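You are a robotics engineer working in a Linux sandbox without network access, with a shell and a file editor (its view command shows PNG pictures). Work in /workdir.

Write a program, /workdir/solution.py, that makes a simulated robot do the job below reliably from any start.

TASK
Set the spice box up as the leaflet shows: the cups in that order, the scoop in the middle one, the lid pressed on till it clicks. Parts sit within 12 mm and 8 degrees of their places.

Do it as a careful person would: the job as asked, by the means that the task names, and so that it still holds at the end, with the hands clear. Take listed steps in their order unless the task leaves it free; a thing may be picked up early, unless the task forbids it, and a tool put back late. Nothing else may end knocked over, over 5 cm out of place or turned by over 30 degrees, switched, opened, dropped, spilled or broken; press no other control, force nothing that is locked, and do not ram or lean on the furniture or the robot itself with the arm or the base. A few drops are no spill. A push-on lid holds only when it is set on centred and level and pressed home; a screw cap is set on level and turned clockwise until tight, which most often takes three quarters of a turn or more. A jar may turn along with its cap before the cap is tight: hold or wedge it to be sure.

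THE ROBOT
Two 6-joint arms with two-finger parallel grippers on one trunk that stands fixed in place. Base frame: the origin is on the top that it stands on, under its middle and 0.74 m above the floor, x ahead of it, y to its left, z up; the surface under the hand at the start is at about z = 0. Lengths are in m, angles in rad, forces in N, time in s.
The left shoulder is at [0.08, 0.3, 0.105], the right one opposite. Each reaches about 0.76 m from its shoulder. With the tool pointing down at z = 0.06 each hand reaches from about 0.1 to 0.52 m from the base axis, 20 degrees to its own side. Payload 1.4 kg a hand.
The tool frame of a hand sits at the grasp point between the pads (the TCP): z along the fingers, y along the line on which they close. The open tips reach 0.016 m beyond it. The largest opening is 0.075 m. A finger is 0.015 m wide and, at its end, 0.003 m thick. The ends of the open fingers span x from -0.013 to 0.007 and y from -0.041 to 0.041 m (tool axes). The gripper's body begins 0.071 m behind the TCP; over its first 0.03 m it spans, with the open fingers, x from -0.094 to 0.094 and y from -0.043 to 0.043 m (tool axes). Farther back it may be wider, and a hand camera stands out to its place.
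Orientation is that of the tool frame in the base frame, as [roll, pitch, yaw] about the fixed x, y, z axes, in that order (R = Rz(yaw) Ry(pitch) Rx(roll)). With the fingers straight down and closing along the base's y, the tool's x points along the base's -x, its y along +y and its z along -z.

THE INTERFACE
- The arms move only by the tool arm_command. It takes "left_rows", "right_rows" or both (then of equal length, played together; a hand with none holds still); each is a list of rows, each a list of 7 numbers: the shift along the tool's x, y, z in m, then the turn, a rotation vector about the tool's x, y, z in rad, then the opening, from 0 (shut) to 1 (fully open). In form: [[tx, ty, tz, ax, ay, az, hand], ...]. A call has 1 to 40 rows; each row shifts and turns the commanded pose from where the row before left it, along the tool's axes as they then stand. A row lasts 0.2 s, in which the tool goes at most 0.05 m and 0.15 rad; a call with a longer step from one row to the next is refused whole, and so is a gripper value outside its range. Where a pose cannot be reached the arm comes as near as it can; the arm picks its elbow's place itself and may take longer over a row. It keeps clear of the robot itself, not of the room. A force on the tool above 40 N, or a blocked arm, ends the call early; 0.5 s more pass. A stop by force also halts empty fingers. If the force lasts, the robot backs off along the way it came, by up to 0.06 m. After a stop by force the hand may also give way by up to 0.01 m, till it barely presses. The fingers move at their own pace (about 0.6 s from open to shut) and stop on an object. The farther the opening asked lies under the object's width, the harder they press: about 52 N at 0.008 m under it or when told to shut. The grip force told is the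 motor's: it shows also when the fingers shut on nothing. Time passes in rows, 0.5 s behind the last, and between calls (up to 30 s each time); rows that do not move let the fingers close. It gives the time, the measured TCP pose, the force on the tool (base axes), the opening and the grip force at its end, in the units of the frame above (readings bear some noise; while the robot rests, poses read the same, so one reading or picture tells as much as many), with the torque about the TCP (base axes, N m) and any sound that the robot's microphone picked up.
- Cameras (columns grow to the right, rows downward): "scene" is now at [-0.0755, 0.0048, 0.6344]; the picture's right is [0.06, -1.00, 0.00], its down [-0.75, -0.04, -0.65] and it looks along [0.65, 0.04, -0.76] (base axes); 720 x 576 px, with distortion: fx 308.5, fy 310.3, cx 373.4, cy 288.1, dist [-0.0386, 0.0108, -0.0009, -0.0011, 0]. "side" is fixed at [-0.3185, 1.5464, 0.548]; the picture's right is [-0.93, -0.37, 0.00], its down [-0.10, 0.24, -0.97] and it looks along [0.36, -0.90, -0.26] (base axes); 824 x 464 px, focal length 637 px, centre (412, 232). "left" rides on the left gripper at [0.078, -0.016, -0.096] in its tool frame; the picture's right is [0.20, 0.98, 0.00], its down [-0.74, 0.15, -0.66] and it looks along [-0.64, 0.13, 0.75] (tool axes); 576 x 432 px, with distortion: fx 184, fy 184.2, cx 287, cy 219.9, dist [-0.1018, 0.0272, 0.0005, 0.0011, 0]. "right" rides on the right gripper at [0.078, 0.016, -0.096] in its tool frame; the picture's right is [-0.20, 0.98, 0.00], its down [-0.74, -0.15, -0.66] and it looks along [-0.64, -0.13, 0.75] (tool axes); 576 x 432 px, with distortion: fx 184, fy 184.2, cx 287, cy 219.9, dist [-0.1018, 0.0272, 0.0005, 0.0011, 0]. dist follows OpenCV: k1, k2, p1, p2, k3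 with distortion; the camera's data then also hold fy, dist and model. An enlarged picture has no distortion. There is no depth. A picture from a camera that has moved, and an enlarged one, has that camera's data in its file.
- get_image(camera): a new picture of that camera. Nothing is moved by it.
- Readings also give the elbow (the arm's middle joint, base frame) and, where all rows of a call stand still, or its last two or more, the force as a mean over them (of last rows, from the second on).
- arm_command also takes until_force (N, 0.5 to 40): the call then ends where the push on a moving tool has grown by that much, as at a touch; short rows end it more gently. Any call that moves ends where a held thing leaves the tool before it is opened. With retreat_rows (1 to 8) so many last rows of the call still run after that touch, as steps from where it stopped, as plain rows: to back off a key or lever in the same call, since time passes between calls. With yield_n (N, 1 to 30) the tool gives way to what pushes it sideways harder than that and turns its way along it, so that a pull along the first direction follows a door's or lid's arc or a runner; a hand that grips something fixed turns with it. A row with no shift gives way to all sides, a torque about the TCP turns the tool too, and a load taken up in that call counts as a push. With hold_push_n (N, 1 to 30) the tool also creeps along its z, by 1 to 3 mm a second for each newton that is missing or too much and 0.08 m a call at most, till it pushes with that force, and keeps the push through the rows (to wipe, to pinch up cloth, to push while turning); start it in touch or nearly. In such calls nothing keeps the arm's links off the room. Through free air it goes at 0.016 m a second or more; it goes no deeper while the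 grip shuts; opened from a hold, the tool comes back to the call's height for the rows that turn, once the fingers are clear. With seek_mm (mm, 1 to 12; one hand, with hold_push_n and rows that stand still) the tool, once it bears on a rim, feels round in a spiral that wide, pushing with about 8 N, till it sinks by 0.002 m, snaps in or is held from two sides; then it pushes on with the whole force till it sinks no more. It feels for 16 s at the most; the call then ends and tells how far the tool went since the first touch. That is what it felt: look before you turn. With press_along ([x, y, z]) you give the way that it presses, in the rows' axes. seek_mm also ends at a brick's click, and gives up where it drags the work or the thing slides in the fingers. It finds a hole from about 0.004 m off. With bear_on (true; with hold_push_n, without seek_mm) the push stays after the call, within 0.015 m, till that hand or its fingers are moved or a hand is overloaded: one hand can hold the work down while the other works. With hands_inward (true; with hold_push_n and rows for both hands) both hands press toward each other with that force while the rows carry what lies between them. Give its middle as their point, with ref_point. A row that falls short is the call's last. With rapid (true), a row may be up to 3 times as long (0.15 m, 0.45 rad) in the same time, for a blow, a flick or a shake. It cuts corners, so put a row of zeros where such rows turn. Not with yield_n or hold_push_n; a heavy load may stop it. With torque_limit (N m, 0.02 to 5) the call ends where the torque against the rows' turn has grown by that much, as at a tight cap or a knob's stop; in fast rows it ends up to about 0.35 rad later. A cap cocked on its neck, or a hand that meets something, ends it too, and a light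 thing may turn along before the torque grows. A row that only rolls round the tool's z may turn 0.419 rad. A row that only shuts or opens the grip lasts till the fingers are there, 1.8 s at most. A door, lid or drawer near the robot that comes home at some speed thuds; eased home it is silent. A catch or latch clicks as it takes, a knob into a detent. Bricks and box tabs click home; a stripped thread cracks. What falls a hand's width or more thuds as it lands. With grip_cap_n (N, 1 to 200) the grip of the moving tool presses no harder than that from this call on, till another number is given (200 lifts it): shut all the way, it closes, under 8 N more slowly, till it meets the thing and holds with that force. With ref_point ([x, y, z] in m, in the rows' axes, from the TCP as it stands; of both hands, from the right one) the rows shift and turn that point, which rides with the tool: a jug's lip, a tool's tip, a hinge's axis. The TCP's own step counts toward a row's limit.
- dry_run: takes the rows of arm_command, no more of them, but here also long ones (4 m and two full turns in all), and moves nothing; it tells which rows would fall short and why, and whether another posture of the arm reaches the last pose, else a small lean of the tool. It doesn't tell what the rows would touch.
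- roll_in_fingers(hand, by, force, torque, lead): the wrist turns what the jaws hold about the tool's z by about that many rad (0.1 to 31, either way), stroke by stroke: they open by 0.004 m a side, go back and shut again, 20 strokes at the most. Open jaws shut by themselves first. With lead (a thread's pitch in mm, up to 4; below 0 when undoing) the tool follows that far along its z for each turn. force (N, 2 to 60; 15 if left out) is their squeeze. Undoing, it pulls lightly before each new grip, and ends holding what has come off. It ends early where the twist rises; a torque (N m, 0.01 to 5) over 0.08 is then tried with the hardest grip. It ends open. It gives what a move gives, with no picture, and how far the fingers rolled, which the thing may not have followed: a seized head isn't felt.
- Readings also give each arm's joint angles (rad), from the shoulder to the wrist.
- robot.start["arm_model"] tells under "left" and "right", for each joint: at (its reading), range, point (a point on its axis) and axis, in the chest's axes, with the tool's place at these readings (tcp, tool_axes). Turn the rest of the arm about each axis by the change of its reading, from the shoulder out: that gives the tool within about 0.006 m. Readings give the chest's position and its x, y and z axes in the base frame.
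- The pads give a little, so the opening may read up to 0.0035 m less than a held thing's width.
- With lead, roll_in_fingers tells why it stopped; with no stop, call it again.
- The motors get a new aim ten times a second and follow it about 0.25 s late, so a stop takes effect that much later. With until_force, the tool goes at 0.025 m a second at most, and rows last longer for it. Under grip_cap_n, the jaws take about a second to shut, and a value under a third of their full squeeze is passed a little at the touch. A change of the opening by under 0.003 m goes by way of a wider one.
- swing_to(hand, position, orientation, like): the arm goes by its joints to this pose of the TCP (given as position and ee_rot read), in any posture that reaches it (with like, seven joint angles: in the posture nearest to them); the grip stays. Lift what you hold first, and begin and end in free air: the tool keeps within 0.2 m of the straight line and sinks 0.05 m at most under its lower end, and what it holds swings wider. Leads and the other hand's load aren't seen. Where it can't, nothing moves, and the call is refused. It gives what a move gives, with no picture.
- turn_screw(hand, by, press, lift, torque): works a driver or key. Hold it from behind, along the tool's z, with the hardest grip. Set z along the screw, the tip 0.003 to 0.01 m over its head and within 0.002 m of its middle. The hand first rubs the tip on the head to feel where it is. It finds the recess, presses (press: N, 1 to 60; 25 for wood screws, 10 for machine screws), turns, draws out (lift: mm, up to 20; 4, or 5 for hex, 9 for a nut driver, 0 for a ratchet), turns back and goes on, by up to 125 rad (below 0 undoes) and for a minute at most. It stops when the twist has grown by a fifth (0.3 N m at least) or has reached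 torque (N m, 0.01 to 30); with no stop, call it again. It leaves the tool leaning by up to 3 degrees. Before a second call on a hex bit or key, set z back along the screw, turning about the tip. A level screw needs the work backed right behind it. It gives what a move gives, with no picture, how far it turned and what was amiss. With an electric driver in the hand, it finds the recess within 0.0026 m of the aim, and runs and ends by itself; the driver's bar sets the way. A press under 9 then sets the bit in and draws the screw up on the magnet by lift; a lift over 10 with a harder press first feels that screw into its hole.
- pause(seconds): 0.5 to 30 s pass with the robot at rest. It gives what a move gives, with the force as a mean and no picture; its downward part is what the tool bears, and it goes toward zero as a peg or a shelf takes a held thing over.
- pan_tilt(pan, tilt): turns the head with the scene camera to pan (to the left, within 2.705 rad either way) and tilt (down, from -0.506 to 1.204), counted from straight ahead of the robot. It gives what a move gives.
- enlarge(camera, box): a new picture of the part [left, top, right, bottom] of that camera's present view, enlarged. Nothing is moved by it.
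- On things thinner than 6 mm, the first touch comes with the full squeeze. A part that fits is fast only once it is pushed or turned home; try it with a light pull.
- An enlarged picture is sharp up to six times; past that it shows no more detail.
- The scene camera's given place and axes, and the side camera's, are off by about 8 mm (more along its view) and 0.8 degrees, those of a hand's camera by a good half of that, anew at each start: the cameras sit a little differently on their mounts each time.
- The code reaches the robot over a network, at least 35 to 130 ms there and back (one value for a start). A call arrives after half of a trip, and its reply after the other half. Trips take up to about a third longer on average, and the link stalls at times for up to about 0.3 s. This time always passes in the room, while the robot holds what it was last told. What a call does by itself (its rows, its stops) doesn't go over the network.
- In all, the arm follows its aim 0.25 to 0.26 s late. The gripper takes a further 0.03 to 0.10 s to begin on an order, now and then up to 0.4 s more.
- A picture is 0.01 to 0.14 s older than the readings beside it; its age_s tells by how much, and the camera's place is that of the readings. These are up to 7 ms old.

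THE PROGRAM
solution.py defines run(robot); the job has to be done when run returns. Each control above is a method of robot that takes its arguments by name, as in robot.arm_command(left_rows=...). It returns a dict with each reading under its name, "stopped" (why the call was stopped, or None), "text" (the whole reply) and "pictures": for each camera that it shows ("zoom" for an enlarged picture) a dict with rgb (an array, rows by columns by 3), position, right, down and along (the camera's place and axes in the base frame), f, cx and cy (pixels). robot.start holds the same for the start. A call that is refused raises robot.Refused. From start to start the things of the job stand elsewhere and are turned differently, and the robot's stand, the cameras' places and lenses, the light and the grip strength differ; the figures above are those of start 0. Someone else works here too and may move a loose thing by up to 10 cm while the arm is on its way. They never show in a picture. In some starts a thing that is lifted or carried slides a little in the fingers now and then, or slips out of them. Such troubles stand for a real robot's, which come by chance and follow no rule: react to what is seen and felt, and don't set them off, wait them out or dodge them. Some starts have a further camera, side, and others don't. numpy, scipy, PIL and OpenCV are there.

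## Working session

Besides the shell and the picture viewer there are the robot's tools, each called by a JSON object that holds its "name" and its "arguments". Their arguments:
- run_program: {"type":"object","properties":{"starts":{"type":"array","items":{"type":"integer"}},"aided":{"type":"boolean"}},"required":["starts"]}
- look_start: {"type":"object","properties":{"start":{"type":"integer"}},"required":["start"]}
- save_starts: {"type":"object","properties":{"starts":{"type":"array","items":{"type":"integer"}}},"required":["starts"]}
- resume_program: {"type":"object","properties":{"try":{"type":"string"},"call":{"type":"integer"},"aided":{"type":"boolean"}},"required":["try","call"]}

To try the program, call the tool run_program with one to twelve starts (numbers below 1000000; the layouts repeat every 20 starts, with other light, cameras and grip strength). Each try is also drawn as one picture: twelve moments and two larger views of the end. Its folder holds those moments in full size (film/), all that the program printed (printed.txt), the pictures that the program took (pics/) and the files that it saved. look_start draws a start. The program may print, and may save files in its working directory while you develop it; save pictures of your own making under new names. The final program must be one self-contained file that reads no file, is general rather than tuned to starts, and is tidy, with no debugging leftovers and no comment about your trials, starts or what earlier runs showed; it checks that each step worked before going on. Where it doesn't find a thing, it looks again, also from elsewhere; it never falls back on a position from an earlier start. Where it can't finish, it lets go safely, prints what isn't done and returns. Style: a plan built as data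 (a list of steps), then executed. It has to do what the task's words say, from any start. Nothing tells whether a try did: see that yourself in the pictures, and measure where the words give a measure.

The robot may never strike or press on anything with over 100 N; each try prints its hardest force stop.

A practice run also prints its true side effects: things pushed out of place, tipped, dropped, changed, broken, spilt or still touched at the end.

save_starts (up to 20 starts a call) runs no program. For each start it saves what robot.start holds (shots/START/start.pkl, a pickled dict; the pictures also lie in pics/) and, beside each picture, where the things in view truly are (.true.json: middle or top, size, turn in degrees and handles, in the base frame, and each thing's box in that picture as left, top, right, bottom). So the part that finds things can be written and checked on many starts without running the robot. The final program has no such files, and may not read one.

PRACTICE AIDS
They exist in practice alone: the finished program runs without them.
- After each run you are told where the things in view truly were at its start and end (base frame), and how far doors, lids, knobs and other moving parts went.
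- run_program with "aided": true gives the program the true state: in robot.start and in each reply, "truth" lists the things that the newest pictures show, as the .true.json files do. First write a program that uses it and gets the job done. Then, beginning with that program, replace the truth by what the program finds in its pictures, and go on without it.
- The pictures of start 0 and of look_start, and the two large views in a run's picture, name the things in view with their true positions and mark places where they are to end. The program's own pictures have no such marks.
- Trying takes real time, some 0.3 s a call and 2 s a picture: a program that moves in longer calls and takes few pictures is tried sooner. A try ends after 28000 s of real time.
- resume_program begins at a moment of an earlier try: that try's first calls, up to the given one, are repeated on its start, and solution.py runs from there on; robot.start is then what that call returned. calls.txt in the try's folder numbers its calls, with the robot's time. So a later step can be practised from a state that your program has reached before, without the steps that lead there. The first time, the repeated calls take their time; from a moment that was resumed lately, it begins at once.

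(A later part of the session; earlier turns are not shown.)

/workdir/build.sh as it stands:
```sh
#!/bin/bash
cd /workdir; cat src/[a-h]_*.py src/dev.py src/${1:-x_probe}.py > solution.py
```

```bash
cd /workdir && cat src/f_work.py
```

```text
# ---------------------------------------------------------------- the work

# What is in the fingers, how it was taken, and its pose in tool axes.
Load = namedtuple("Load", "name stance held")

# Where the cups' rims belong, from the middle of the tin's.
SUNK = (TIN_FLOOR + CUP_HEIGHT - TIN_HEIGHT) * UP
SLOTS = {MIDDLE: SUNK, **{name: SUNK + RING_RADIUS * heading(-index * np.pi / 3) for index, name in enumerate(RING)}}
# The scoop lies across the middle cup, on the spice, its handle to the right.
SCOOP_IN_CUP = Solid(np.array([0, (HANDLE_END - BOWL) / 2, SCOOP_HEIGHT - SPICE_DEPTH]), turn(-np.pi / 2 * UP))
# Where the arms wait while the head looks (azimuth to their own side, radius), and how far the head turns.
LOOKOUTS = [(1.9, 0.3, 0.0), (2.5, 0.3, 0.0), (0.9, 0.33, 0.0), (2.5, 0.3, -0.4), (2.5, 0.3, 0.4)]


class Bench:
    """The two arms and what is known of the things: their poses, and in seated those in the tin, in the tin's axes."""

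    def __init__(self, robot):
        self.robot = robot
        self.arms = [Arm(robot, "left"), Arm(robot, "right")]
        self.poses, self.seated, self.spots, self.tray_rim = {}, {}, [], []
        self.load, self.parked, self.spoilt = None, {}, []
        self.head = self.first_head = tuple(robot.start["head pan, tilt"])
        self.clicked = False

    # ------------------------------------------------------------ moving about

    def carries(self, arm):
        return self.load is not None and self.load.stance.arm is arm

    def go(self, arm, place, axes):
        stopped = arm.travel(place, axes, 0.03 if self.carries(arm) else 0.04)
        if stopped:
            raise Trouble(f"the {arm.side} arm was stopped on its way: {stopped}")

    def rise(self, arm):
        missing = CARRY_HEIGHT - arm.tool.centre[2]
        stopped = missing > 0.004 and arm.shift(missing * UP)
        if stopped:
            raise Trouble(f"the {arm.side} arm was stopped as it rose: {stopped}")

    def park(self, arm, azimuth=LOOKOUTS[0][0], radius=LOOKOUTS[0][1]):
        if self.parked.get(arm) != azimuth:
            yaw = azimuth * np.sign(arm.foot[1])
            tilt, height = (self.load.stance.tilt, CARRY_HEIGHT) if self.carries(arm) else (0.4, 0.2)
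            self.rise(arm)
            self.go(arm, arm.foot + radius * heading(yaw) + height * UP, attitude(yaw, tilt))
            self.parked[arm] = azimuth

    def make_way(self, arm):
        if self.parked.get(arm, 0) < LOOKOUTS[0][0]:
            self.park(arm)

    def use(self, arm):
        """Clears the way for an arm; the first time, it learns its errors from the tin."""
        for other in self.arms:
            if other is not arm:
                self.make_way(other)
        self.parked.pop(arm, None)
        if not arm.levelled:
            out = at_height(self.known("tin").centre - arm.foot, 0.0)
            self.go(arm, arm.foot + np.clip(length(out) - 0.07, 0.2, 0.44) * unit(out) + 0.15 * UP, attitude(bearing(out), 0.42))
            self.sight_tin(arm, 0.05, 0.13)
            self.sight_tin(arm)

    def hover(self, stance, point):
        axes = attitude(stance.yaw, stance.tilt)
        self.use(stance.arm)
        self.go(stance.arm, at_height(point - axes @ grip_tip(stance.grip), CARRY_HEIGHT), axes)

    # ------------------------------------------------------------ seeing from the head

    def known(self, name):
        if name not in self.poses:
            raise Trouble(f"the {name} is nowhere to be seen")
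        return self.poses[name]

    def survey(self):
        """Looks over the table, with the arms and the head elsewhere as long as a loose thing is missing."""
        things = [name for name in ["tin", *KINDS] if not self.load or name != self.load.name]
        found, self.spots = {}, []
        for azimuth, radius, pan in LOOKOUTS:
            for arm in self.arms:
                self.park(arm, azimuth, radius)
            head = self.first_head[0] + pan, self.first_head[1]
            if head != self.head:
                self.robot.pan_tilt(pan=head[0], tilt=head[1])
                self.head = head
            look = Survey(self.robot)
            self.spots = self.spots or look.bare_spots()
            if "tin" not in found:
                found.update(look.tin())
            for name, pose in look.cups([name for name in things if name in CUPS]).items():
                if name not in found and all(radial(pose.centre - found[cup].centre) > 0.04 for cup in CUPS if cup in found):
                    found[name] = pose
            if "lid" in things and "lid" not in found:
                found.update(look.lid())
            if "scoop" in things and "scoop" not in found and "scoop" not in self.seated:
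                found.update(look.scoop([found[name].centre for name in CUPS if name in found]))
                self.tray_rim = look.tray_rim(found["scoop"].centre) if "scoop" in found else []
            if "tin" in found and all(name in found or name in self.seated for name in things):
                break
        self.take_stock(found)

    def take_stock(self, found):
        """Takes over what the head found; the cups in the tin tell how the tin is turned."""
        self.poses = dict(found)
        tin = self.known("tin")
        inside = {name: tin.relative(found[name]) for name in CUPS
                  if name in found and radial(found[name].centre - tin.centre) < TIN_INSIDE}
        turns = [heading(bearing(inside[name].centre) - bearing(self.seated[name].centre))
                 for name in RING if name in inside and name in self.seated]
        self.poses["tin"] = tin = tin._replace(axes=turn(bearing(np.sum(turns, 0)) * UP) if turns else np.eye(3))
        self.seated = {name: pose for name, pose in self.seated.items() if name not in found}
        self.seated.update({name: Solid(at_height(tin.own(found[name].centre), SUNK[2])) for name in inside})
        self.place_seated()
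        log("SURVEY", *["%s %s" % (n[:4], off_truth(n, p)) for n, p in self.poses.items()], "seated", list(self.seated), "spots", len(self.spots))

    def place_seated(self):
        """Turns the tin's axes to fit the ring of cups as it stands, and gives the things in it their poses."""
        turns = [wrap(bearing(self.seated[name].centre) - bearing(SLOTS[name])) for name in RING if name in self.seated]
        ring = Solid(np.zeros(3), turn(np.mean([angle for angle in turns if abs(angle) < 0.2] or [0]) * UP))
        self.poses["tin"] = self.poses["tin"].carrying(ring)
        self.seated = {name: ring.relative(pose) if name == "scoop" else Solid(ring.own(pose.centre))
                       for name, pose in self.seated.items()}
        self.poses.update({name: self.poses["tin"].carrying(pose) for name, pose in self.seated.items()})

    # ------------------------------------------------------------ seeing from the hand

    def sight(self, arm, name, guess, search, slant):
        """Measures a loose thing."""
        kind = KINDS[name]
        found = kind.find(arm.look(guess.centre, kind.radius + search + 0.004), guess, search, slant)
        log("  sight", name, found.seen, (found.centre - guess.centre) * 1000, np.degrees(found.normal[:2]))
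        if found.seen < kind.least or length(found.centre - guess.centre) > 2 * search:
            raise Trouble(f"the hand's camera does not find the {name} where it was")
        if kind is SCOOP:
            return found
        if found.slant > 0.2:
            raise Trouble(f"the {name} does not stand upright")
        if kind is LID:
            found = found.upright()
        return arm.learn(found, self.poses[name].centre)

    def seated_cups(self):
        return {name: pose.centre for name, pose in self.seated.items() if name in CUPS}

    def sight_tin(self, arm, search=0.02, slant=0.04):
        """Measures the tin and the cups in it from where all of its rim shows.  Gives the cups that showed."""
        known, cups = self.known("tin"), self.seated_cups()
        view = arm.look(known.centre, TIN_RIM + search + 0.008)
        tin = find_ring(view, known, TIN_RIM, search, 0.8 * search, slant, list(cups.values()))
        log("  sight tin", tin.seen, (tin.centre - known.centre) * 1000, np.degrees(tin.normal[:2]), np.degrees(tin.yaw))
        if tin.seen < 0.45 + 0.05 * len(cups) or tin.slant > 0.22:
            raise Trouble("the hand's camera does not find the tin where it was")
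        return self.accept_tin(arm, view, tin)

    def track_tin(self, arm, around, radius):
        """Measures the tin anew from close by, with whatever rims show around a point."""
        known = self.poses["tin"]
        view = arm.look(around, radius)
        tin = find_ring(view, known, TIN_RIM, 0.008, 0.005, 0.01, list(self.seated_cups().values()), 0.004)
        log("    track", tin.seen, (tin.centre - known.centre) * 1000, np.degrees(tin.normal[:2]), np.degrees(tin.yaw))
        if tin.seen < 0.3:
            raise Trouble("the tin is no longer under the hand")
        self.accept_tin(arm, view, tin)

    def accept_tin(self, arm, view, tin):
        shown = []
        for name, offset in self.seated_cups().items():
            cup = find_ring(view, tin.carrying(Solid(offset)), CUP_RIM, 0.007, 0.0, 0.003, trust=0.0004)
            if cup.seen > 0.38:
                self.seated[name] = Solid(at_height(tin.own(cup.centre), SUNK[2]))
                shown.append(name)
        self.poses["tin"] = arm.learn(tin, at_height(self.poses["tin"].centre, TIN_HEIGHT)).upright()
        self.place_seated()
        return shown

    def overlook(self, stance):
        self.hover(stance, self.known("tin").centre - 0.065 * heading(stance.yaw))
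        return self.sight_tin(stance.arm)

    def is_held(self):
        return -0.0045 < self.load.stance.arm.gap - self.load.stance.grip.width < 0.003

    def measure_load(self):
        """Measures how the thing sits in the fingers, since it may slide."""
        name, stance, held = self.load
        arm, kind = stance.arm, KINDS[name]
        if not self.is_held():
            raise Trouble(f"the {name} is not in the fingers")
        if kind is SCOOP:
            return
        known = arm.tool.carrying(held)
        found = kind.find(arm.look(known.centre, kind.radius + 0.01), known, 0.007, 0.12)
        log("    held", name, found.seen, "gap", arm.gap * 1000, (arm.tool.own(found.centre) - held.centre) * 1000, np.degrees(turn_vector(held.axes.T @ arm.tool.relative(found).axes)), "true", off_truth(name, found))
        if found.seen > 0.8 * kind.least:
            self.load = Load(name, stance, arm.tool.relative(found))
        elif kind is CUP:
            raise Trouble(f"the {name} does not show in the fingers")

    # ------------------------------------------------------------ where things go

    def slot(self, name):
        """A thing's place in the tin's axes.  A cup gives way a little to those that are in."""
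        if name == "lid":
            return Solid(LID_PROUD * UP)
        if name == "scoop":
            return self.seated[MIDDLE].carrying(SCOOP_IN_CUP)
        trials = SLOTS[name] + [[x, y, 0] for x in ticks(0.005, 0.00025) for y in ticks(0.005, 0.00025)]
        gaps = [TIN_INSIDE - CUP_RADIUS - radial(trials)]
        gaps += [radial(trials - centre) - 2 * CUP_RADIUS for other, centre in self.seated_cups().items() if other != name]
        costs = 0.2 * radial(trials - SLOTS[name]) ** 2 + (np.maximum(0.0025 - np.array(gaps), 0) ** 2).sum(0)
        return Solid(trials[np.argmin(costs)])

    def is_done(self, name):
        if name == "lid":
            return self.clicked
        if name not in self.seated:
            return False
        if name == "scoop":
            miss = self.slot(name).relative(self.seated[name])
            return length(miss.centre) < 0.008 and length(turn_vector(miss.axes)) < np.radians(6)
        return radial(self.seated[name].centre - SLOTS[name]) < 0.007

    def obstacles(self, name):
        obstacles = [Obstacle(top, TRAY_RIM / 2) for top in self.tray_rim if name == "scoop"]
        for other, pose in self.poses.items():
            if other == "tin":
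                obstacles.append(Obstacle(pose.centre, TIN_RIM + 0.002, TIN_INSIDE))
            elif other == "lid" != name:
                obstacles += [Obstacle(pose.centre, KNOB), Obstacle(pose.centre - KNOB_HEIGHT * UP, LID_RADIUS)]
            elif other != name:
                hollow = (name, other) == ("scoop", MIDDLE)
                obstacles.append(Obstacle(pose.centre, KINDS[other].radius, hollow * (CUP_RIM - RIM_WIDTH / 2)))
        return obstacles

    def sites(self, name, pose, taking, grips=None):
        """The sites for taking or leaving a thing.  Beside the leaflet, behind the tin, only that side's arm goes."""
        x, y = pose.centre[0], pose.centre[1] - self.known("tin").centre[1]
        arms, obstacles = [arm for arm in self.arms if x < 0.495 or y * arm.foot[1] > 0], self.obstacles(name)
        return {grip: Site(pose, grip, grip.opening if taking else grip.width + 0.004, obstacles, arms,
                           4 * self.spoilt.count(grip) if pose is self.poses.get(name) else 0)
                for grip in grips or KINDS[name].grips}

    def targets(self, name):
        return self.sites(name, self.known("tin").carrying(self.slot(name)), False, HANDLE_GRIPS if name == "scoop" else None)

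    def rests(self, name):
        """Poses on the bare table from which a thing can be carried to its place, with the cost of that."""
        kind, targets, rests = KINDS[name], self.targets(name), []
        room = 0.012 + (LID_RADIUS if kind is LID else kind.radius)
        for spot in self.spots:
            if (from_robot(spot, self.arms[0]) > NEAR_ROBOT + 0.02
                    and all(radial(spot - top) > radius + room for top, radius, _ in self.obstacles(name))):
                for yaw in YAWS[::3] if kind is SCOOP else [0.0]:
                    pose = Solid(spot + kind.height * UP, turn(yaw * UP))
                    onward = best_carry(self.sites(name, pose, True, list(targets)), targets, 8)
                    if onward:
                        rests.append((onward.cost, pose))
        return sorted(rests, key=lambda rest: rest[0])

    def plan_pickup(self, name):
        """How to take a thing: for its place if one arm can do that with ease, else for a rest on the way."""
        pose = self.known(name)
        if from_robot(pose.centre, self.arms[0]) < NEAR_ROBOT + 0.02:
            for arm in self.arms:
                self.make_way(arm)
        sources = self.sites(name, pose, True)
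        best = best_carry(sources, self.targets(name)) if pose.slant < 0.17 else None
        if not best or best.cost > 7:
            for onward, rest in self.rests(name):
                limit = (best.cost if best else 3 * WORST) - onward - 4
                leg = best_carry(sources, self.sites(name, rest, False), limit)
                best = leg._replace(cost=leg.cost + onward + 4) if leg else best
        if not best:
            raise Trouble(f"no grip takes the {name} on its way")
        return best

    def plan_delivery(self):
        """How to stand at the load's place, if it can be brought there as it is held."""
        name, stance, held = self.load
        site = self.targets(name).get(stance.grip)
        level = (attitude(0, stance.tilt) @ held.normal)[2] > np.cos(0.25)
        return site.stance(stance.arm, stance.tilt, WORST) if site and level else None

    def plan_rest(self):
        """Where and how to put the load down."""
        name, stance, _ = self.load
        best, limit = None, 3 * WORST
        for onward, rest in self.rests(name):
            end = self.sites(name, rest, False, [stance.grip])[stance.grip].stance(stance.arm, stance.tilt, limit - onward)
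            if end:
                best, limit = (end, rest), end.cost + onward
        if not best:
            raise Trouble(f"there is no room to put the {name} down")
        return best

    # ------------------------------------------------------------ taking and leaving

    def take(self, name, stance):
        """Steers the fingers round a thing, grips it and lifts it."""
        arm, grip, kind = stance.arm, stance.grip, KINDS[name]
        tip = grip_tip(grip)
        log("TAKE", name, arm.side, "cost %.1f tilt %.0f yaw %.0f" % (stance.cost, np.degrees(stance.tilt), np.degrees(stance.yaw)), grip)
        arm.opening = max(grip.opening, 0.05) / FULL_GAP
        self.use(arm)
        self.hover(stance, grip_point(self.poses[name], grip))
        found = self.sight(arm, name, self.poses[name], 0.03, 1.3 if kind is SCOOP else 0.05)
        for _ in range(4):
            axes = attitude(stance.yaw if grip.facing is None else found.yaw + grip.facing, stance.tilt)
            if arm.approach(tip, grip_point(found, grip) + (grip.depth + 0.014) * UP, axes):
                raise Trouble(f"the fingers met something over the {name}")
            found = self.sight(arm, name, found, 0.012, 0.15 if kind is SCOOP else 0.03)
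            if radial(grip_point(found, grip) - arm.tool.at(tip)) < min(0.003, 0.3 * (grip.opening - grip.width)):
                break
        self.poses[name] = found
        arm.set_gap(grip.opening)
        short = arm.lower(tip, grip_point(found, grip), axes)
        log("  down", name, "short", short * 1000, (arm.tool.at(tip) - grip_point(found, grip)) * 1000)
        if short > 0.35 * grip.depth:
            self.spoilt.append(grip)
            raise Trouble(f"the fingers met something beside the {name}")
        held = arm.tool.relative(found)
        if grip.facing is not None:
            held = held._replace(axes=align(held.axes @ heading(grip.facing + np.pi / 2), [0, 1, 0]) @ held.axes)
        held = held._replace(centre=held.centre - held.at(np.array(grip.point)) * [0, 1, 0])
        arm.set_gap(0.0, grip_cap_n=kind.squeeze)
        self.load = Load(name, stance, held)
        self.spoilt.append(grip)
        self.measure_load()
        self.seated.pop(name, None)
        del self.poses[name]
        self.rise(arm)
        self.spoilt = []

    def load_pose(self):
        return self.load.stance.arm.tool.carrying(self.load.held)

    def bearing_load(self, stance, yaw):
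        """The tool's axes that hold the load level (and turned to yaw, unless it is round), and its foot in them."""
        name, _, held = self.load
        axes = attitude(stance.yaw, stance.tilt)
        if (axes @ held.normal)[2] > np.cos(0.25):
            axes = align(axes @ held.normal, UP) @ axes
        if stance.grip.facing is not None:
            axes = turn((yaw - bearing(axes @ held.axes[:, 0])) * UP) @ axes
        return axes, held.centre - KINDS[name].height * axes.T @ UP

    def let_go(self):
        arm = self.load.stance.arm
        arm.set_gap(arm.gap + 0.006)
        self.load = None
        self.rise(arm)

    def set_down(self, stance, rest):
        """Lowers the load on the bare table till it touches."""
        name, arm = self.load.name, stance.arm
        log("REST", name, rest.centre, np.degrees(rest.yaw), np.degrees(stance.yaw))
        self.hover(stance, grip_point(rest, stance.grip))
        self.measure_load()
        axes, foot = self.bearing_load(stance, rest.yaw)
        if arm.approach(foot, at_height(rest.centre, 0.025), axes):
            raise Trouble(f"the {name} met something over the table")
        short = arm.lower(foot, at_height(rest.centre, -0.015), axes)
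        log("  touch at", short * 1000 - 15, arm.force, off_truth(name, self.load_pose()))
        if not self.is_held() or short > 0.03:
            raise Trouble(f"the {name} did not come down on the table")
        pose = self.load_pose().upright()
        self.poses[name] = pose._replace(centre=at_height(pose.centre, rest.centre[2]))
        self.let_go()

    def line_up(self, stance):
        """Brings the load just over its place in the tin, measuring both after each move."""
        name, arm = self.load.name, stance.arm
        for _ in range(6):
            tin, goal = self.poses["tin"], self.poses["tin"].carrying(self.slot(name))
            axes, foot = self.bearing_load(stance, goal.yaw)
            if arm.approach(foot, at_height(goal.centre, tin.centre[2] + 0.009), axes):
                raise Trouble(f"the {name} met something over the tin")
            self.measure_load()
            self.track_tin(arm, goal.centre - 0.03 * heading(stance.yaw) * (name != "lid"), 0.11 if name == "lid" else 0.075)
            goal, pose = self.poses["tin"].carrying(self.slot(name)), self.load_pose()
            miss = radial(pose.at(-KINDS[name].height * UP) - goal.centre)
            log("  line", name, (pose.at(-KINDS[name].height * UP) - at_height(goal.centre, self.poses["tin"].centre[2])) * 1000, "slant", np.degrees(pose.slant), "true", in_tin(name))
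            if miss < 0.0011 and pose.slant < 0.03:
                return
        if miss > 0.0025:
            raise Trouble(f"the {name} does not come over its place")

    def lower_load(self, stance):
        """Lowers the load into its place.  Gives by how much it stays short."""
        name = self.load.name
        goal = self.poses["tin"].carrying(self.slot(name))
        axes, foot = self.bearing_load(stance, goal.yaw)
        short = stance.arm.lower(foot, goal.centre - KINDS[name].height * UP, axes)
        log("  lowered", name, "short", short * 1000, stance.arm.force, "true", in_tin(name))
        if not self.is_held():
            raise Trouble(f"the {name} is not in the fingers")
        return short

    def seat(self, stance, slack):
        """Lines the load up and lowers it; where it stays more than slack (m) short, it is lined up anew."""
        self.overlook(stance)
        self.measure_load()
        for allowed in slack:
            self.line_up(stance)
            if self.lower_load(stance) < allowed:
                return
            foot = self.load_pose().at(-KINDS[self.load.name].height * UP)
            stance.arm.shift((self.poses["tin"].centre[2] + 0.012 - foot[2]) * UP)
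            self.measure_load()
        raise Trouble(f"the {self.load.name} does not go down into its place")

    def leave_cup(self, stance):
        name = self.load.name
        self.seat(stance, (0.005, 0.015, 0.015))
        self.seated[name] = Solid(at_height(self.poses["tin"].own(self.load_pose().centre), SUNK[2]))
        self.let_go()
        if name not in self.overlook(stance):
            del self.seated[name]
            raise Trouble(f"the {name} does not show in its place")
        log("  SEATED", name, (self.seated[name].centre - SLOTS[name]) * 1000, "true", in_tin(name))

    def leave_scoop(self, stance):
        self.seat(stance, (0.004, 0.004, 0.006))
        self.seated["scoop"] = self.poses["tin"].relative(self.load_pose())
        self.let_go()
        stance.arm.opening = 1.0
        self.overlook(stance)
        del self.seated["scoop"]
        found = self.sight(stance.arm, "scoop", self.poses["scoop"], 0.008, 0.4)
        self.seated["scoop"] = self.poses["tin"].relative(found)
        self.place_seated()
        miss = self.slot("scoop").relative(self.seated["scoop"])
        log("  SEATED scoop", miss.centre * 1000, np.degrees(turn_vector(miss.axes)), "true", in_tin("scoop"))

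    def leave_lid(self, stance):
        arm = stance.arm
        arm.sounds = ""
        self.seat(stance, (0.006, 0.006, 0.006))
        if not arm.press():
            raise Trouble("the lid does not click")
        self.clicked = True
        self.let_go()
        self.overlook(stance)

    def put(self, name):
        """Carries a thing to its place in the tin, by way of the bare table where one grip cannot do it all."""
        leave = {"scoop": self.leave_scoop, "lid": self.leave_lid}.get(name, self.leave_cup)
        for _ in range(4):
            if not self.load:
                self.take(name, self.plan_pickup(name))
            stance = self.plan_delivery() if self.load.name == name else None
            if stance:
                log("DELIVER", name, "cost %.1f yaw %.0f" % (stance.cost, np.degrees(stance.yaw)))
                return leave(stance)
            self.set_down(*self.plan_rest())
        raise Trouble(f"the {name} does not get to the tin")

    def recover(self):
        """After a trouble: frees the hands, unless one holds a thing well, and looks at everything anew."""
        if self.load and not self.is_held():
            self.seated.pop(self.load.name, None)
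            self.load = None
        for arm in self.arms:
            if not self.carries(arm) and arm not in self.parked:
                arm.set_gap(arm.gap + 0.006)
        self.survey()
```

```bash
cd /workdir && cat src/b_view.py src/b_view_solids.py
```

```text
# ---------------------------------------------------------------- pictures

class View:
    """A picture with its camera's model; place and axes may be given in any frame."""

    def __init__(self, picture, place=None, axes=None):
        self.image = np.asarray(picture["rgb"], np.float32)
        self.size = np.array(self.image.shape[1::-1])
        self.focal = np.array([picture["f"], picture.get("fy", picture["f"])], float)
        self.middle = np.array([picture["cx"], picture["cy"]], float) - 0.5
        self.bend = np.array(picture.get("dist", np.zeros(5)), float)
        self.place = np.array(picture["position"], float) if place is None else place
        given = np.column_stack([picture["right"], picture["down"], picture["along"]])
        self.axes = proper(given) if axes is None else axes

    def _distortion(self, q):
        k1, k2, p1, p2, _ = self.bend
        x, y = q[..., 0], q[..., 1]
        r = np.minimum(x * x + y * y, 9.0)
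        shift = np.stack([2 * p1 * x * y + p2 * (r + 2 * x * x), p1 * (r + 2 * y * y) + 2 * p2 * x * y], -1)
        return (1 + k1 * r + k2 * r * r)[..., None], shift

    def pixel(self, points):
        local = (points - self.place) @ self.axes
        q = local[..., :2] / np.maximum(local[..., 2:], 1e-3)
        gain, shift = self._distortion(q)
        return (q * gain + shift) * self.focal + self.middle

    def ray(self, pixels):
        q = seen = (np.asarray(pixels, float) - self.middle) / self.focal
        for _ in range(15):
            gain, shift = self._distortion(q)
            q = (seen - shift) / gain
        return unit(np.concatenate([q, np.ones_like(q[..., :1])], -1)) @ self.axes.T

    def on_level(self, pixels, z):
        rays = self.ray(pixels)
        return self.place + rays * (z - self.place[2]) / rays[..., 2:]

    def shows(self, pixels, margin=2):
        return np.all((pixels >= margin) & (pixels <= self.size - 1 - margin), -1)

    def scale(self, point):
        """Pixels to the metre at a point."""
        across = unit(np.cross(point - self.place, self.axes[:, 1]))
        return 1e3 * length(self.pixel(point + 1e-3 * across) - self.pixel(point))

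    def outline(self, points, tangents):
        """Pixels of a curve and the picture's normals to it."""
        pixels = self.pixel(points)
        t = unit(self.pixel(points + 1e-4 * tangents) - pixels)
        return pixels, np.stack([-t[..., 1], t[..., 0]], -1)


def sample(image, pixels):
    pixels = np.asarray(pixels, np.float32)
    if pixels.ndim == 2:
        return sample(image, pixels[None])[0]
    if len(pixels) > 20000:
        return np.concatenate([sample(image, part) for part in np.array_split(pixels, 2)])
    return cv2.remap(image, pixels[..., 0], pixels[..., 1], cv2.INTER_LINEAR, borderMode=cv2.BORDER_REPLICATE)


def blur(image, sigma):
    return cv2.GaussianBlur(image, (0, 0), max(sigma, 0.5))


class Steps:
    """Responds to edges at which a one-channel image rises along the normal."""

    def __init__(self, image, width):
        self.width = width
        self.image = blur(image, 0.3 * width)

    def __call__(self, pixels, normals):
        side = 0.5 * self.width * normals
        return sample(self.image, pixels + side) - sample(self.image, pixels - side)


class Edges:
    """Responds to any change of colour along the normal."""

    def __init__(self, image, width):
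        self.width = width
        image = blur(image, 0.25 * np.median(width))
        self.slopes = [cv2.Sobel(image, cv2.CV_32F, *order, scale=0.25) for order in ((1, 0), (0, 1))]

    def __call__(self, pixels, normals):
        normals = np.float32(normals)
        slope = sample(self.slopes[0], pixels) * normals[:, :1] + sample(self.slopes[1], pixels) * normals[:, 1:]
        return np.sqrt(np.einsum("...i,...i", slope, slope))


class Rims:
    """Responds to a mirroring rim: a thin bright line from afar, the innermost band of any shade from close by."""

    def __init__(self, image, width):
        self.wide = width > 2.6
        self.width = np.maximum(width, 1.8)
        self.edges = Edges(image, 0.5 * self.width)
        self.whiteness = blur(image.min(axis=2), 0.5)

    def __call__(self, pixels, normals):
        side = 0.5 * self.width[:, None] * normals
        outer, middle, inner, within = (self.edges(pixels + k * side, normals) for k in (1, 0, -1, -3))
        left, line, right = (sample(self.whiteness, pixels + k * side) for k in (2.4, 0, -2.4))
        return np.where(self.wide, 1.5 * (np.sqrt(outer * inner) - middle) - within, line - np.maximum(left, right))


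def best_shift(detector, pixels, normals, reach):
    """The shift within reach (pixels) that lays a curve best on the detector's marks, and its score."""
    pace = max(1.0, 0.6 * np.median(detector.width), reach / 30)
    shifts = np.stack(np.meshgrid(ticks(reach, pace), ticks(reach, pace)), -1).reshape(-1, 1, 2)
    scores = np.sqrt(np.clip(detector(shifts + pixels, normals), 0, 20)).mean(1)
    return shifts[np.argmax(scores), 0], scores.max()


def nearest_marks(detector, pixels, normals, reach):
    """For each point of a curve: how far along the normal the best mark lies, and its strength."""
    steps = ticks(reach + 0.125, 0.125)[:, None]
    response = detector(pixels + (steps * detector.width)[..., None] * normals, normals)
    best = np.argmax((response * (1 - 0.5 * (steps / reach) ** 2))[1:-1], 0) + 1
    a, b, c = (response[best + k, np.arange(len(best))] for k in (-1, 0, 1))
    return (steps[best, 0] + np.clip((a - c) / (2 * np.minimum(a - 2 * b + c, -1e-6)), -0.5, 0.5) / 8) * detector.width, b


def fit_curve(view, detector, model, guess, spread, prior=None, reaches=(3, 2, 1, 1), faint=4.0):
    """Fits model(x) -> (points, tangents) to a picture.  Gives x and which points were seen."""
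    x, spread = np.array(guess, float), np.array(spread, float)
    prior = x.copy() if prior is None else np.array(prior, float)
    for reach in reaches:
        pixels, normals = view.outline(*model(x))
        offsets, strength = nearest_marks(detector, pixels, normals, reach)
        marks = pixels + offsets[:, None] * normals
        trust = np.clip((strength / faint - 1) / 4, 0, 1) * view.shows(marks)
        slopes = np.stack([((view.pixel(model(x + 1e-3 * d)[0]) - pixels) * normals).sum(1) * 1e3
                           for d in np.diag(spread)], 1)
        for stage in range(7):
            miss = ((marks - view.pixel(model(x)[0])) * normals).sum(1)
            cut = max(reach * (0.9 - 0.1 * stage), 0.4) * detector.width
            weights = trust * np.maximum(1 - (miss / cut) ** 2, 0) ** 2 * 4 / cut ** 2
            normal = slopes.T @ (slopes * weights[:, None]) + np.eye(len(x))
            x = x + spread * np.linalg.solve(normal, slopes.T @ (weights * miss) - (x - prior) / spread)
    return x, (trust > 0.1) & (np.abs(miss) < np.maximum(0.25 * detector.width, 1.0))


def ticks(reach, pace):
    count = int(reach / pace + 0.5)
    return np.arange(-count, count + 1) * reach / max(count, 1)


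def peaks(points, scores, apart, count):
    """The indices of the best points that lie apart from each other."""
    chosen, scores = [], np.array(scores, float)
    while len(chosen) < count and np.isfinite(scores.max()):
        chosen.append(int(np.argmax(scores)))
        scores[np.linalg.norm(points - points[chosen[-1]], axis=1) < apart] = -np.inf
    return chosen


def find_ring(view, guess, radius, search, depth, slant, cups=(), trust=0.02):
    """Looks for a rim within search (m) across, depth (m) along its axis and slant (rad) of the guess.

    The rims of cups, given by their offsets, are fitted along with it.  With a
    small trust (m) the rim stays near the guessed depth unless the picture says otherwise.
    """
    rims = [(np.zeros(3), radius, 96)] + [(offset, CUP_RIM, 48) for offset in cups]
    points, tangents = (np.vstack(part) for part in zip(*(circle(c, UP, r, n) for c, r, n in rims)))
    frame = guess.axes

    def model(x, every=1):
        axes = frame @ turn(x[3:])
        return guess.at(x[:3]) + points[::every] @ axes.T, tangents[::every] @ axes.T

    curve, along = model(np.zeros(6))
    pixels, normals = view.outline(curve, along)
    beside = view.pixel(curve + RIM_WIDTH * np.cross(along, guess.normal))
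    widths = np.clip(np.abs(((beside - pixels) * normals).sum(1)), 0, 16)
    pace = max(0.0015, search / 10)
    rough = Edges(view.image, np.clip(1.2 * np.median(widths) * pace / RIM_WIDTH, 3, 16))
    sight = frame.T @ (guess.centre - view.place)
    steps = ticks(depth, 0.6 * pace * abs(sight[2]) / radius)
    shifts = np.array([[x, y, 0] + far * sight / sight[2] for far in steps
                       for x in ticks(search, pace) for y in ticks(search, pace)])
    seeds, scores = [], []
    for a, b in itertools.product(ticks(slant, 1.5 * pace / radius), repeat=2):
        trial = view.pixel(model(np.array([0, 0, 0, a, b, 0]), 2)[0] + (shifts @ frame.T)[:, None])
        scores.append((np.sqrt(np.minimum(rough(trial, normals[::2]), 20)) * view.shows(trial)).mean(1))
        seeds.append(np.hstack([shifts, np.tile([a, b, 0], (len(shifts), 1))]))
    seeds, detector, fits = np.vstack(seeds), Rims(view.image, widths), []
    for index in peaks(seeds * [1, 1, 1, radius, radius, 0], np.hstack(scores), 2 * pace, 6 if search > 0.015 else 3):
        spread = [0.02, 0.02, trust, slant, slant, 0.05 if np.abs(cups).max(initial=0) > 0.03 else 1e-6]
        fits.append(fit_curve(view, detector, model, seeds[index], spread, np.zeros(6), (4, 3, 2, 1, 1)))
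    x, seen = max(fits, key=lambda fit: fit[1].sum())
    return Solid(guess.at(x[:3]), frame @ turn(x[3:]), seen.sum() / 96)


def hoop(radius, z, count=40):
    """An upright circle, with tangents that run anticlockwise."""
    return circle(z * UP, UP, radius, count)


def stroke(a, b, count):
    return np.linspace(a, b, count + 2)[1:-1], np.tile(unit(np.subtract(b, a)), (count, 1))


def flanks(eye, radius, top, bottom, count):
    """The two straight edges of an upright cylinder."""
    spread = np.arccos(min(radius / max(length(eye[:2]), 1e-6), 1.0))
    return [stroke(*(radius * heading(bearing(eye) + side * spread) + z * UP for z in (top, bottom)[::side]), count)
            for side in (-1, 1)]


def passing(eye, points, z):
    """Where the lines of sight to the points pass a height."""
    return points + (eye - points) * (z - points[:, 2:]) / (eye[2] - points[:, 2:])


def radial(points):
    return np.linalg.norm(points[..., :2], axis=-1)


def only(curve, keep):
    return curve[0][keep], curve[1][keep]


def joined(curves):
    return tuple(np.vstack(part) for part in zip(*curves))


def scoop_edges(eye):
    """The edges of the scoop that show from a point.  Its x runs along the handle, its z out of the bowl."""
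    def in_sight(points):
        x, y, _ = passing(eye, points, 0.0).T
        return (x < 0) | (x > HANDLE_END) | (np.abs(y) > HANDLE_HALF + 0.0005)
    outer, floor, foot = hoop(BOWL, 0.0), hoop(BOWL - BOWL_WALL, -BOWL_DEPTH), hoop(BOWL, -SCOOP_HEIGHT)
    curves = [hoop(BOWL - BOWL_WALL, 0.0), only(outer, in_sight(outer[0]))]
    if eye[2] > 0:
        curves.append(only(floor, radial(passing(eye, floor[0], 0.0)) < BOWL - 2 * BOWL_WALL))
        curves.append(only(foot, (((eye - foot[0]) * foot[0])[:, :2].sum(1) > 0) & in_sight(foot[0])
                           & (radial(passing(eye, foot[0], 0.0)) > BOWL + BOWL_WALL)))
    corners = np.array([[BOWL, -1, 0], [HANDLE_END, -1, 0], [HANDLE_END, 1, 0], [BOWL, 1, 0]]) * [1, HANDLE_HALF, 1]
    for a, b, count in zip(corners, corners[1:], (16, 8, 16)):
        under = HANDLE_THICK * (np.cross(b - a, UP) @ (eye - a) > 0) * UP
        curves.append(stroke(a - under, b - under, count))
    return joined(curves)


def knob_edges(eye):
    """The outline of the lid's knob from a point; its top is at the origin."""
    top, upper = hoop(KNOB - KNOB_BEVEL, 0.0), hoop(KNOB, -KNOB_BEVEL)
    lower, neck = hoop(KNOB, -KNOB_HEAD), hoop(KNOB_NECK, -KNOB_HEIGHT)
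    facing = [((eye - points) * points)[:, :2].sum(1) > 0 for points, _ in (upper, lower)]
    over = radial(passing(eye, top[0], -KNOB_BEVEL))
    curves = [only(top, (over > KNOB) & ~facing[0]), only(upper, (over < KNOB) & ~facing[0]),
              only(lower, facing[1] & (radial(passing(eye, lower[0], -KNOB_HEIGHT)) > KNOB_NECK + 0.001)),
              only(neck, facing[1] & (radial(passing(eye, neck[0], -KNOB_HEAD)) > KNOB + 0.0005))]
    return joined(curves + flanks(eye, KNOB, -KNOB_BEVEL, -KNOB_HEAD, 5))


def fit_solid(view, detector, edges, guess, spread, reaches):
    """Fits the edges of a rigid thing to a picture; spread is how far it may lie from the guess (m and rad)."""
    def moved(x):
        return guess.carrying(Solid(x[:3], turn(x[3:])))

    def model(x):
        pose = moved(x)
        return pose.at(points), tangents @ pose.axes.T

    x = np.zeros(6)
    for stage in (reaches, (1, 1)):
        points, tangents = edges(moved(x).own(view.place))
        x, seen = fit_curve(view, detector, model, x, spread, np.zeros(6), stage)
    response = detector(*view.outline(*model(x)))
    return moved(x)._replace(seen=(seen * np.sqrt(np.clip(response / 25, 0, 1))).mean())


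def slid(view, pose, shift):
    """A pose moved across the line of sight by so many pixels."""
    return pose._replace(centre=view.place + view.ray(view.pixel(pose.centre) + shift) * length(pose.centre - view.place))


def goldness(image):
    gold = (image[..., :2].min(-1) - image[..., 2]) / (image.max(-1) + 12)
    return np.clip((gold - 0.17) / 0.12, 0, 1)


def scoop_seeds(view, guess, search):
    """Poses in which the scoop would cover what is golden within search (m) of a point."""
    scale, slants = view.scale(guess), np.radians([-60, -40, -20, 0, 20, 40, 60])
    gold = blur(goldness(view.image), 0.0007 * scale)
    inside = np.vstack([hoop(0.009, 0.0, 10)[0], hoop(0.004, 0.0, 4)[0],
                        stroke([BOWL, 0, 0], [HANDLE_END, 0, 0], 8)[0]])
    outside = np.vstack([only(hoop(BOWL + 0.003, 0.0, 14), hoop(1, 0, 14)[0][:, 0] < 0.7)[0], [[HANDLE_END + 0.003, 0, 0]]]
                        + [stroke([0.016, y, 0], [HANDLE_END, y, 0], 4)[0] for y in (-0.0075, 0.0075)])
    cells = guess + np.array([[x, y, 0] for x in ticks(search, 0.002) for y in ticks(search, 0.002)])
    bowls = sample(blur(gold, 0.005 * scale), view.pixel(cells))
    cells = cells[bowls >= 0.75 * bowls.max()]
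    cells = cells[::len(cells) // 150 + 1]
    attitudes = Rotation.from_euler("ZYX", list(itertools.product(ticks(np.pi, 0.17)[1:], slants[1:-1], slants))).as_matrix()
    points = np.einsum("aij,pj->api", attitudes, np.vstack([inside, outside]))
    values = np.array([sample(gold, view.pixel(cell + points)) for cell in cells])
    scores = values[..., :len(inside)].mean(-1) - values[..., len(inside):].mean(-1)
    scores += 0.05 * attitudes[:, 2, 2] - (attitudes[:, :, 2] @ unit(view.place - guess) < 0.2)
    seeds = np.hstack([cells[scores.argmax(0)], 0.012 * attitudes[:, :, 2], 0.012 * attitudes[:, :, 0]])
    level = np.where(attitudes[:, 2, 2] > 0.99, scores.max(0), -np.inf)
    chosen = peaks(seeds, scores.max(0), 0.005, 16) + peaks(seeds, level, 0.001, 4)
    return [Solid(seeds[i, :3], attitudes[i]) for i in chosen]


def find_scoop(view, guess, search, slant):
    """Looks for the scoop within search (m) and slant (rad) of a guess."""
    scale = view.scale(guess.centre)
    detector = Edges(view.image, max(0.0006 * scale, 1.8))

    def best_of(starts, reaches):
        fits = [fit_solid(view, detector, scoop_edges, start, [0.01] * 3 + [0.3] * 3, reaches) for start in starts]
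        return max((fit if fit.normal @ guess.normal > np.cos(slant + 0.1) and fit.normal @ (view.place - fit.centre) > 0
                    else fit._replace(seen=0.0) for fit in fits), key=lambda fit: fit.seen)

    points, tangents = scoop_edges(guess.own(view.place))
    outline = view.outline(guess.at(points), tangents @ guess.axes.T)
    starts = [slid(view, guess, best_shift(Edges(view.image, 0.002 * scale), *outline, search * scale)[0])]
    starts += scoop_seeds(view, guess.centre, search) if slant > 0.5 else [guess]
    best = best_of([start._replace(centre=start.centre + far * (start.centre - view.place))
                    for start in starts for far in (-0.07, -0.035, 0.0, 0.05)], (4, 3, 2, 1))
    for _ in range(4):
        sight = best.centre - view.place
        mirrored = (np.eye(3) - 2 * np.outer(unit(sight), unit(sight))) @ best.axes * [1, 1, -1]
        nudges = [np.zeros(3)] + [0.2 * sign * axis for sign in (-1, 1) for axis in np.eye(3)[:2]]
        better = best_of([Solid(best.centre + far * sight, axes @ turn(nudge))
                          for far in (-0.13, -0.07, 0, 0.07) for nudge in nudges for axes in (best.axes, mirrored)], (2, 1.5, 1))
        if better.seen <= best.seen:
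            break
        best = better
    return best


def find_knob(view, guess, search, slant):
    """Looks for the lid's dark knob within search (m) and slant (rad) of a guess."""
    scale = view.scale(guess.centre)
    detector = Steps(60 * np.log(view.image.sum(-1) + 30), max(0.0006 * scale, 1.8))
    rough = Steps(detector.image, 0.002 * scale)
    points, tangents = knob_edges(guess.own(view.place))
    fits = []
    for far in (-0.1, 0, 0.1):
        start = guess._replace(centre=guess.centre + far * (guess.centre - view.place))
        shift, _ = best_shift(rough, *view.outline(start.at(points), tangents @ guess.axes.T), search * scale)
        fits.append(fit_solid(view, detector, knob_edges, slid(view, start, shift), [0.01] * 3 + [slant, slant, 1e-6],
                              (5, 4, 3, 2, 1)))
    return max(fits, key=lambda fit: fit.seen)


def find_cup(view, guess, search, slant):
    return find_ring(view, guess, CUP_RIM, search, 0.7 * search, slant)
```

```bash
cd /workdir && ./build.sh && python -c "import ast;ast.parse(open('solution.py').read())" && ls runs | tail -5
```

```text
015_start4
015_start6
015_start9
016_start6
017_start6
```

{"name": "run_program", "arguments": {"starts": [1,6,7,10,18,8], "aided": true}}

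```text
start 1: the program ran to its end; ended at 579 s after 560 calls; force stops 0; side effects: none; picture: runs/018_start1/film.png
truly, at the start (base frame, m): round spice tin middle [0.292, -0.061, 0.025], turned -97.0 degrees; turmeric cup middle [0.312, 0.252, 0.025], turned 2.0 degrees; red chilli cup middle [0.452, 0.157, 0.025], turned 139.0 degrees; coconut cup middle [0.273, 0.336, 0.025], turned 21.0 degrees; mustard seed cup middle [0.162, 0.208, 0.021], turned -69.0 degrees; pink salt cup middle [0.537, 0.24, 0.021], turned -91.0 degrees; cardamom cup middle [0.335, 0.141, 0.025], turned 132.0 degrees; cumin cup middle [0.446, 0.252, 0.025], turned 64.0 degrees; spice scoop middle [0.249, -0.338, 0.008], turned 52.0 degrees; spice tin lid middle [0.406, -0.292, 0.023], turned -89.0 degrees; teal tray middle [0.388, -0.322, 0.006], turned -89.0 degrees; blue tray middle [0.369, 0.235, 0.006], turned -90.0 degrees; leaflet middle [0.64, -0.031, 0.133], turned -90.0 degrees; sev box middle [0.326, 0.342, -0.293], turned -87.0 degrees; pickle jar middle [0.429, 0.438, -0.28], turned -82.0 degrees
truly, at the end (base frame, m): round spice tin middle [0.291, -0.061, 0.025], turned -96.0 degrees; turmeric cup middle [0.291, -0.061, 0.025], turned -48.0 degrees; red chilli cup middle [0.351, -0.069, 0.025], turned 141.0 degrees; coconut cup middle [0.317, -0.113, 0.025], turned -49.0 degrees; mustard seed cup middle [0.258, -0.11, 0.025], turned -117.0 degrees; pink salt cup middle [0.233, -0.059, 0.025], turned -100.0 degrees; cardamom cup middle [0.264, -0.008, 0.025], turned 82.0 degrees; cumin cup middle [0.324, -0.012, 0.025], turned 113.0 degrees; spice scoop middle [0.249, -0.338, 0.008], turned 51.0 degrees; spice tin lid middle [0.406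, -0.292, 0.023], turned -89.0 degrees; folded yellow t-shirt middle [0.183, -0.759, 0.03], turned -89.0 degrees; folded yellow t-shirt middle [0.187, -0.755, 0.01], turned -91.0 degrees

start 6: the program ran to its end; ended at 650 s after 373 calls; force stops 0; side effects: none; picture: runs/018_start6/film.png
truly, at the start (base frame, m): round spice tin middle [0.379, -0.055, 0.025], turned -176.0 degrees; turmeric cup middle [0.61, 0.298, 0.021], turned 131.0 degrees; red chilli cup middle [0.422, 0.442, 0.021], turned -61.0 degrees; coconut cup middle [0.364, 0.19, 0.025], turned 12.0 degrees; mustard seed cup middle [0.203, 0.216, 0.021], turned -179.0 degrees; pink salt cup middle [0.462, 0.144, 0.025], turned 177.0 degrees; cardamom cup middle [0.194, 0.094, 0.021], turned -71.0 degrees; cumin cup middle [0.373, 0.302, 0.025], turned 26.0 degrees; spice scoop middle [0.154, -0.162, 0.006], turned 82.0 degrees; spice tin lid middle [0.411, -0.363, 0.023], turned 165.0 degrees; blue tray middle [0.369, 0.235, 0.006], turned -90.0 degrees; teal tray middle [0.378, -0.339, 0.006], turned -84.0 degrees; leaflet middle [0.639, 0.007, 0.133], turned -91.0 degrees; tea masala tin middle [0.429, 0.342, -0.281], turned -96.0 degrees
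truly, at the end (base frame, m): round spice tin middle [0.379, -0.056, 0.025], turned -176.0 degrees; turmeric cup middle [0.377, -0.057, 0.025], turned 90.0 degrees; red chilli cup middle [0.44, -0.057, 0.025], turned -94.0 degrees; coconut cup middle [0.408, -0.109, 0.025], turned -48.0 degrees; mustard seed cup middle [0.347, -0.108, 0.025], turned 161.0 degrees; pink salt cup middle [0.319, -0.056, 0.025], turned 179.0 degrees; cardamom cup middle [0.349, -0.004, 0.025], turned -91.0 degrees; cumin cup middle [0.41, -0.005, 0.025], turned -93.0 degrees; spice scoop middle [0.377, -0.058, 0.039], turned -91.0 degrees; spice tin lid middle [0.379, -0.056, 0.06], turned -146.0 degrees; folded yellow t-shirt middle [0.183, -0.759, 0.03], turned -89.0 degrees; folded yellow t-shirt middle [0.187, -0.755, 0.01], turned -91.0 degrees

start 7: the program ran to its end; ended at 517 s after 568 calls; force stops 0; side effects: none; picture: runs/018_start7/film.png
truly, at the start (base frame, m): round spice tin middle [0.367, 0.073, 0.025], turned -95.0 degrees; turmeric cup middle [0.197, 0.176, 0.021], turned 115.0 degrees; red chilli cup middle [0.44, 0.27, 0.025], turned -176.0 degrees; coconut cup middle [0.162, 0.003, 0.021], turned -47.0 degrees; mustard seed cup middle [0.286, 0.379, 0.025], turned -90.0 degrees; pink salt cup middle [0.153, 0.344, 0.021], turned 13.0 degrees; cardamom cup middle [0.547, 0.335, 0.021], turned 153.0 degrees; cumin cup middle [0.37, 0.438, 0.025], turned 15.0 degrees; spice scoop middle [0.29, -0.321, 0.018], turned 93.0 degrees; spice tin lid middle [0.34, -0.159, 0.023], turned -94.0 degrees; blue tray middle [0.369, 0.335, 0.006], turned -90.0 degrees; teal tray middle [0.369, -0.19, 0.006], turned -91.0 degrees; leaflet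 middle [0.633, 0.064, 0.133], turned -91.0 degrees; blue basket middle [0.414, -0.688, 0.018], turned 0.0 degrees; folded yellow t-shirt middle [0.187, -0.655, 0.01], turned -91.0 degrees; folded yellow t-shirt middle [0.183, -0.659, 0.03], turned -89.0 degrees
truly, at the end (base frame, m): round spice tin middle [0.363, 0.072, 0.025], turned -93.0 degrees; turmeric cup middle [0.363, 0.072, 0.025], turned 96.0 degrees; red chilli cup middle [0.423, 0.073, 0.025], turned -179.0 degrees; coconut cup middle [0.394, 0.022, 0.025], turned -54.0 degrees; mustard seed cup middle [0.335, 0.02, 0.025], turned -68.0 degrees; pink salt cup middle [0.305, 0.073, 0.025], turned -76.0 degrees; cardamom cup middle [0.331, 0.124, 0.025], turned 85.0 degrees; cumin cup middle [0.389, 0.124, 0.025], turned 54.0 degrees; spice scoop middle [0.287, -0.331, 0.016], turned 117.0 degrees; spice tin lid middle [0.34, -0.159, 0.023], turned -94.0 degrees; folded yellow t-shirt middle [0.183, -0.659, 0.03], turned -89.0 degrees; folded yellow t-shirt middle [0.187, -0.655, 0.01], turned -91.0 degrees

start 10: the program ran to its end; ended at 413 s after 247 calls; force stops 0; side effects: cup turmeric is still touched; picture: runs/018_start10/film.png
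truly, at the start (base frame, m): round spice tin middle [0.397, -0.224, 0.025], turned -93.0 degrees; turmeric cup middle [0.567, 0.0, 0.021], turned -93.0 degrees; red chilli cup middle [0.179, -0.137, 0.021], turned 65.0 degrees; coconut cup middle [0.442, -0.054, 0.025], turned 116.0 degrees; mustard seed cup middle [0.286, -0.039, 0.025], turned -99.0 degrees; pink salt cup middle [0.466, 0.077, 0.025], turned -90.0 degrees; cardamom cup middle [0.139, 0.052, 0.021], turned -54.0 degrees; cumin cup middle [0.369, 0.035, 0.025], turned -90.0 degrees; spice scoop middle [0.251, -0.606, 0.011], turned 165.0 degrees; spice tin lid middle [0.384, -0.464, 0.023], turned -86.0 degrees; leaflet middle [0.629, -0.269, 0.133], turned -88.0 degrees; teal tray middle [0.368, -0.495, 0.006], turned -86.0 degrees; blue tray middle [0.369, 0.035, 0.006], turned -90.0 degrees
truly, at the end (base frame, m): round spice tin middle [0.397, -0.224, 0.025], turned -93.0 degrees; turmeric cup middle [-0.042, -0.588, 0.095], turned 120.0 degrees; red chilli cup middle [0.179, -0.137, 0.021], turned 65.0 degrees; coconut cup middle [0.442, -0.054, 0.025], turned 116.0 degrees; mustard seed cup middle [0.286, -0.039, 0.025], turned -99.0 degrees; pink salt cup middle [0.466, 0.077, 0.025], turned -90.0 degrees; cardamom cup middle [0.139, 0.052, 0.021], turned -54.0 degrees; cumin cup middle [0.369, 0.035, 0.025], turned -90.0 degrees; spice scoop middle [0.251, -0.606, 0.011], turned 165.0 degrees; spice tin lid middle [0.384, -0.464, 0.023], turned -86.0 degrees; teal tray middle [0.368, -0.495, 0.006], turned -86.0 degrees; folded yellow t-shirt middle [0.183, -0.959, 0.03], turned -89.0 degrees; folded yellow t-shirt middle [0.187, -0.955, 0.01], turned -91.0 degrees

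start 18: the program ran to its end; ended at 423 s after 277 calls; force stops 0; side effects: none; picture: runs/018_start18/film.png
truly, at the start (base frame, m): round spice tin middle [0.274, -0.068, 0.025], turned -173.0 degrees; turmeric cup middle [0.513, 0.242, 0.021], turned -42.0 degrees; red chilli cup middle [0.402, 0.141, 0.025], turned -90.0 degrees; coconut cup middle [0.319, 0.097, 0.025], turned -90.0 degrees; mustard seed cup middle [0.084, 0.15, 0.021], turned -48.0 degrees; pink salt cup middle [0.398, 0.257, 0.025], turned 101.0 degrees; cardamom cup middle [0.223, 0.129, 0.025], turned -2.0 degrees; cumin cup middle [0.319, 0.185, 0.025], turned -90.0 degrees; spice scoop middle [0.192, -0.401, 0.007], turned 83.0 degrees; spice tin lid middle [0.346, -0.311, 0.023], turned -88.0 degrees; teal tray middle [0.329, -0.342, 0.006], turned -88.0 degrees; blue tray middle [0.319, 0.185, 0.006], turned -90.0 degrees; leaflet middle [0.597, -0.062, 0.133], turned -92.0 degrees
truly, at the end (base frame, m): round spice tin middle [0.274, -0.068, 0.025], turned -173.0 degrees; turmeric cup middle [0.272, -0.067, 0.025], turned -93.0 degrees; red chilli cup middle [0.334, -0.072, 0.025], turned -73.0 degrees; coconut cup middle [0.3, -0.12, 0.025], turned -130.0 degrees; mustard seed cup middle [0.242, -0.12, 0.025], turned -98.0 degrees; pink salt cup middle [0.213, -0.066, 0.025], turned 91.0 degrees; cardamom cup middle [0.241, -0.017, 0.025], turned -22.0 degrees; cumin cup middle [0.302, -0.02, 0.025], turned 180.0 degrees; spice scoop middle [0.192, -0.401, 0.007], turned 83.0 degrees; spice tin lid middle [0.346, -0.311, 0.023], turned -88.0 degrees; folded yellow t-shirt middle [0.133, -0.809, 0.03], turned -89.0 degrees; folded yellow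 t-shirt middle [0.137, -0.805, 0.01], turned -91.0 degrees

start 8: the program ran to its end; ended at 663 s after 441 calls; force stops 0; side effects: none; picture: runs/018_start8/film.png
truly, at the start (base frame, m): round spice tin middle [0.345, -0.274, 0.025], turned -90.0 degrees; turmeric cup middle [0.402, 0.215, 0.021], turned 44.0 degrees; red chilli cup middle [0.323, 0.105, 0.025], turned -178.0 degrees; coconut cup middle [0.176, -0.086, 0.021], turned -17.0 degrees; mustard seed cup middle [0.546, 0.073, 0.021], turned -165.0 degrees; pink salt cup middle [0.447, 0.021, 0.025], turned 93.0 degrees; cardamom cup middle [0.118, 0.025, 0.021], turned -24.0 degrees; cumin cup middle [0.459, -0.068, 0.025], turned 162.0 degrees; spice scoop middle [0.157, -0.503, 0.006], turned -179.0 degrees; spice tin lid middle [0.385, -0.536, 0.023], turned 2.0 degrees; leaflet middle [0.637, -0.296, 0.133], turned -92.0 degrees; teal tray middle [0.372, -0.535, 0.006], turned -90.0 degrees; blue tray middle [0.369, 0.035, 0.006], turned -90.0 degrees
truly, at the end (base frame, m): round spice tin middle [0.345, -0.274, 0.025], turned -90.0 degrees; turmeric cup middle [0.344, -0.273, 0.025], turned -26.0 degrees; red chilli cup middle [0.401, -0.276, 0.025], turned 125.0 degrees; coconut cup middle [0.37, -0.326, 0.025], turned -147.0 degrees; mustard seed cup middle [0.721, -0.037, 0.028], turned 178.0 degrees; pink salt cup middle [0.447, 0.021, 0.025], turned 93.0 degrees; cardamom cup middle [0.118, 0.025, 0.021], turned -24.0 degrees; cumin cup middle [0.459, -0.068, 0.025], turned 162.0 degrees; spice scoop middle [0.157, -0.503, 0.006], turned -179.0 degrees; spice tin lid middle [0.385, -0.536, 0.023], turned 2.0 degrees
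```

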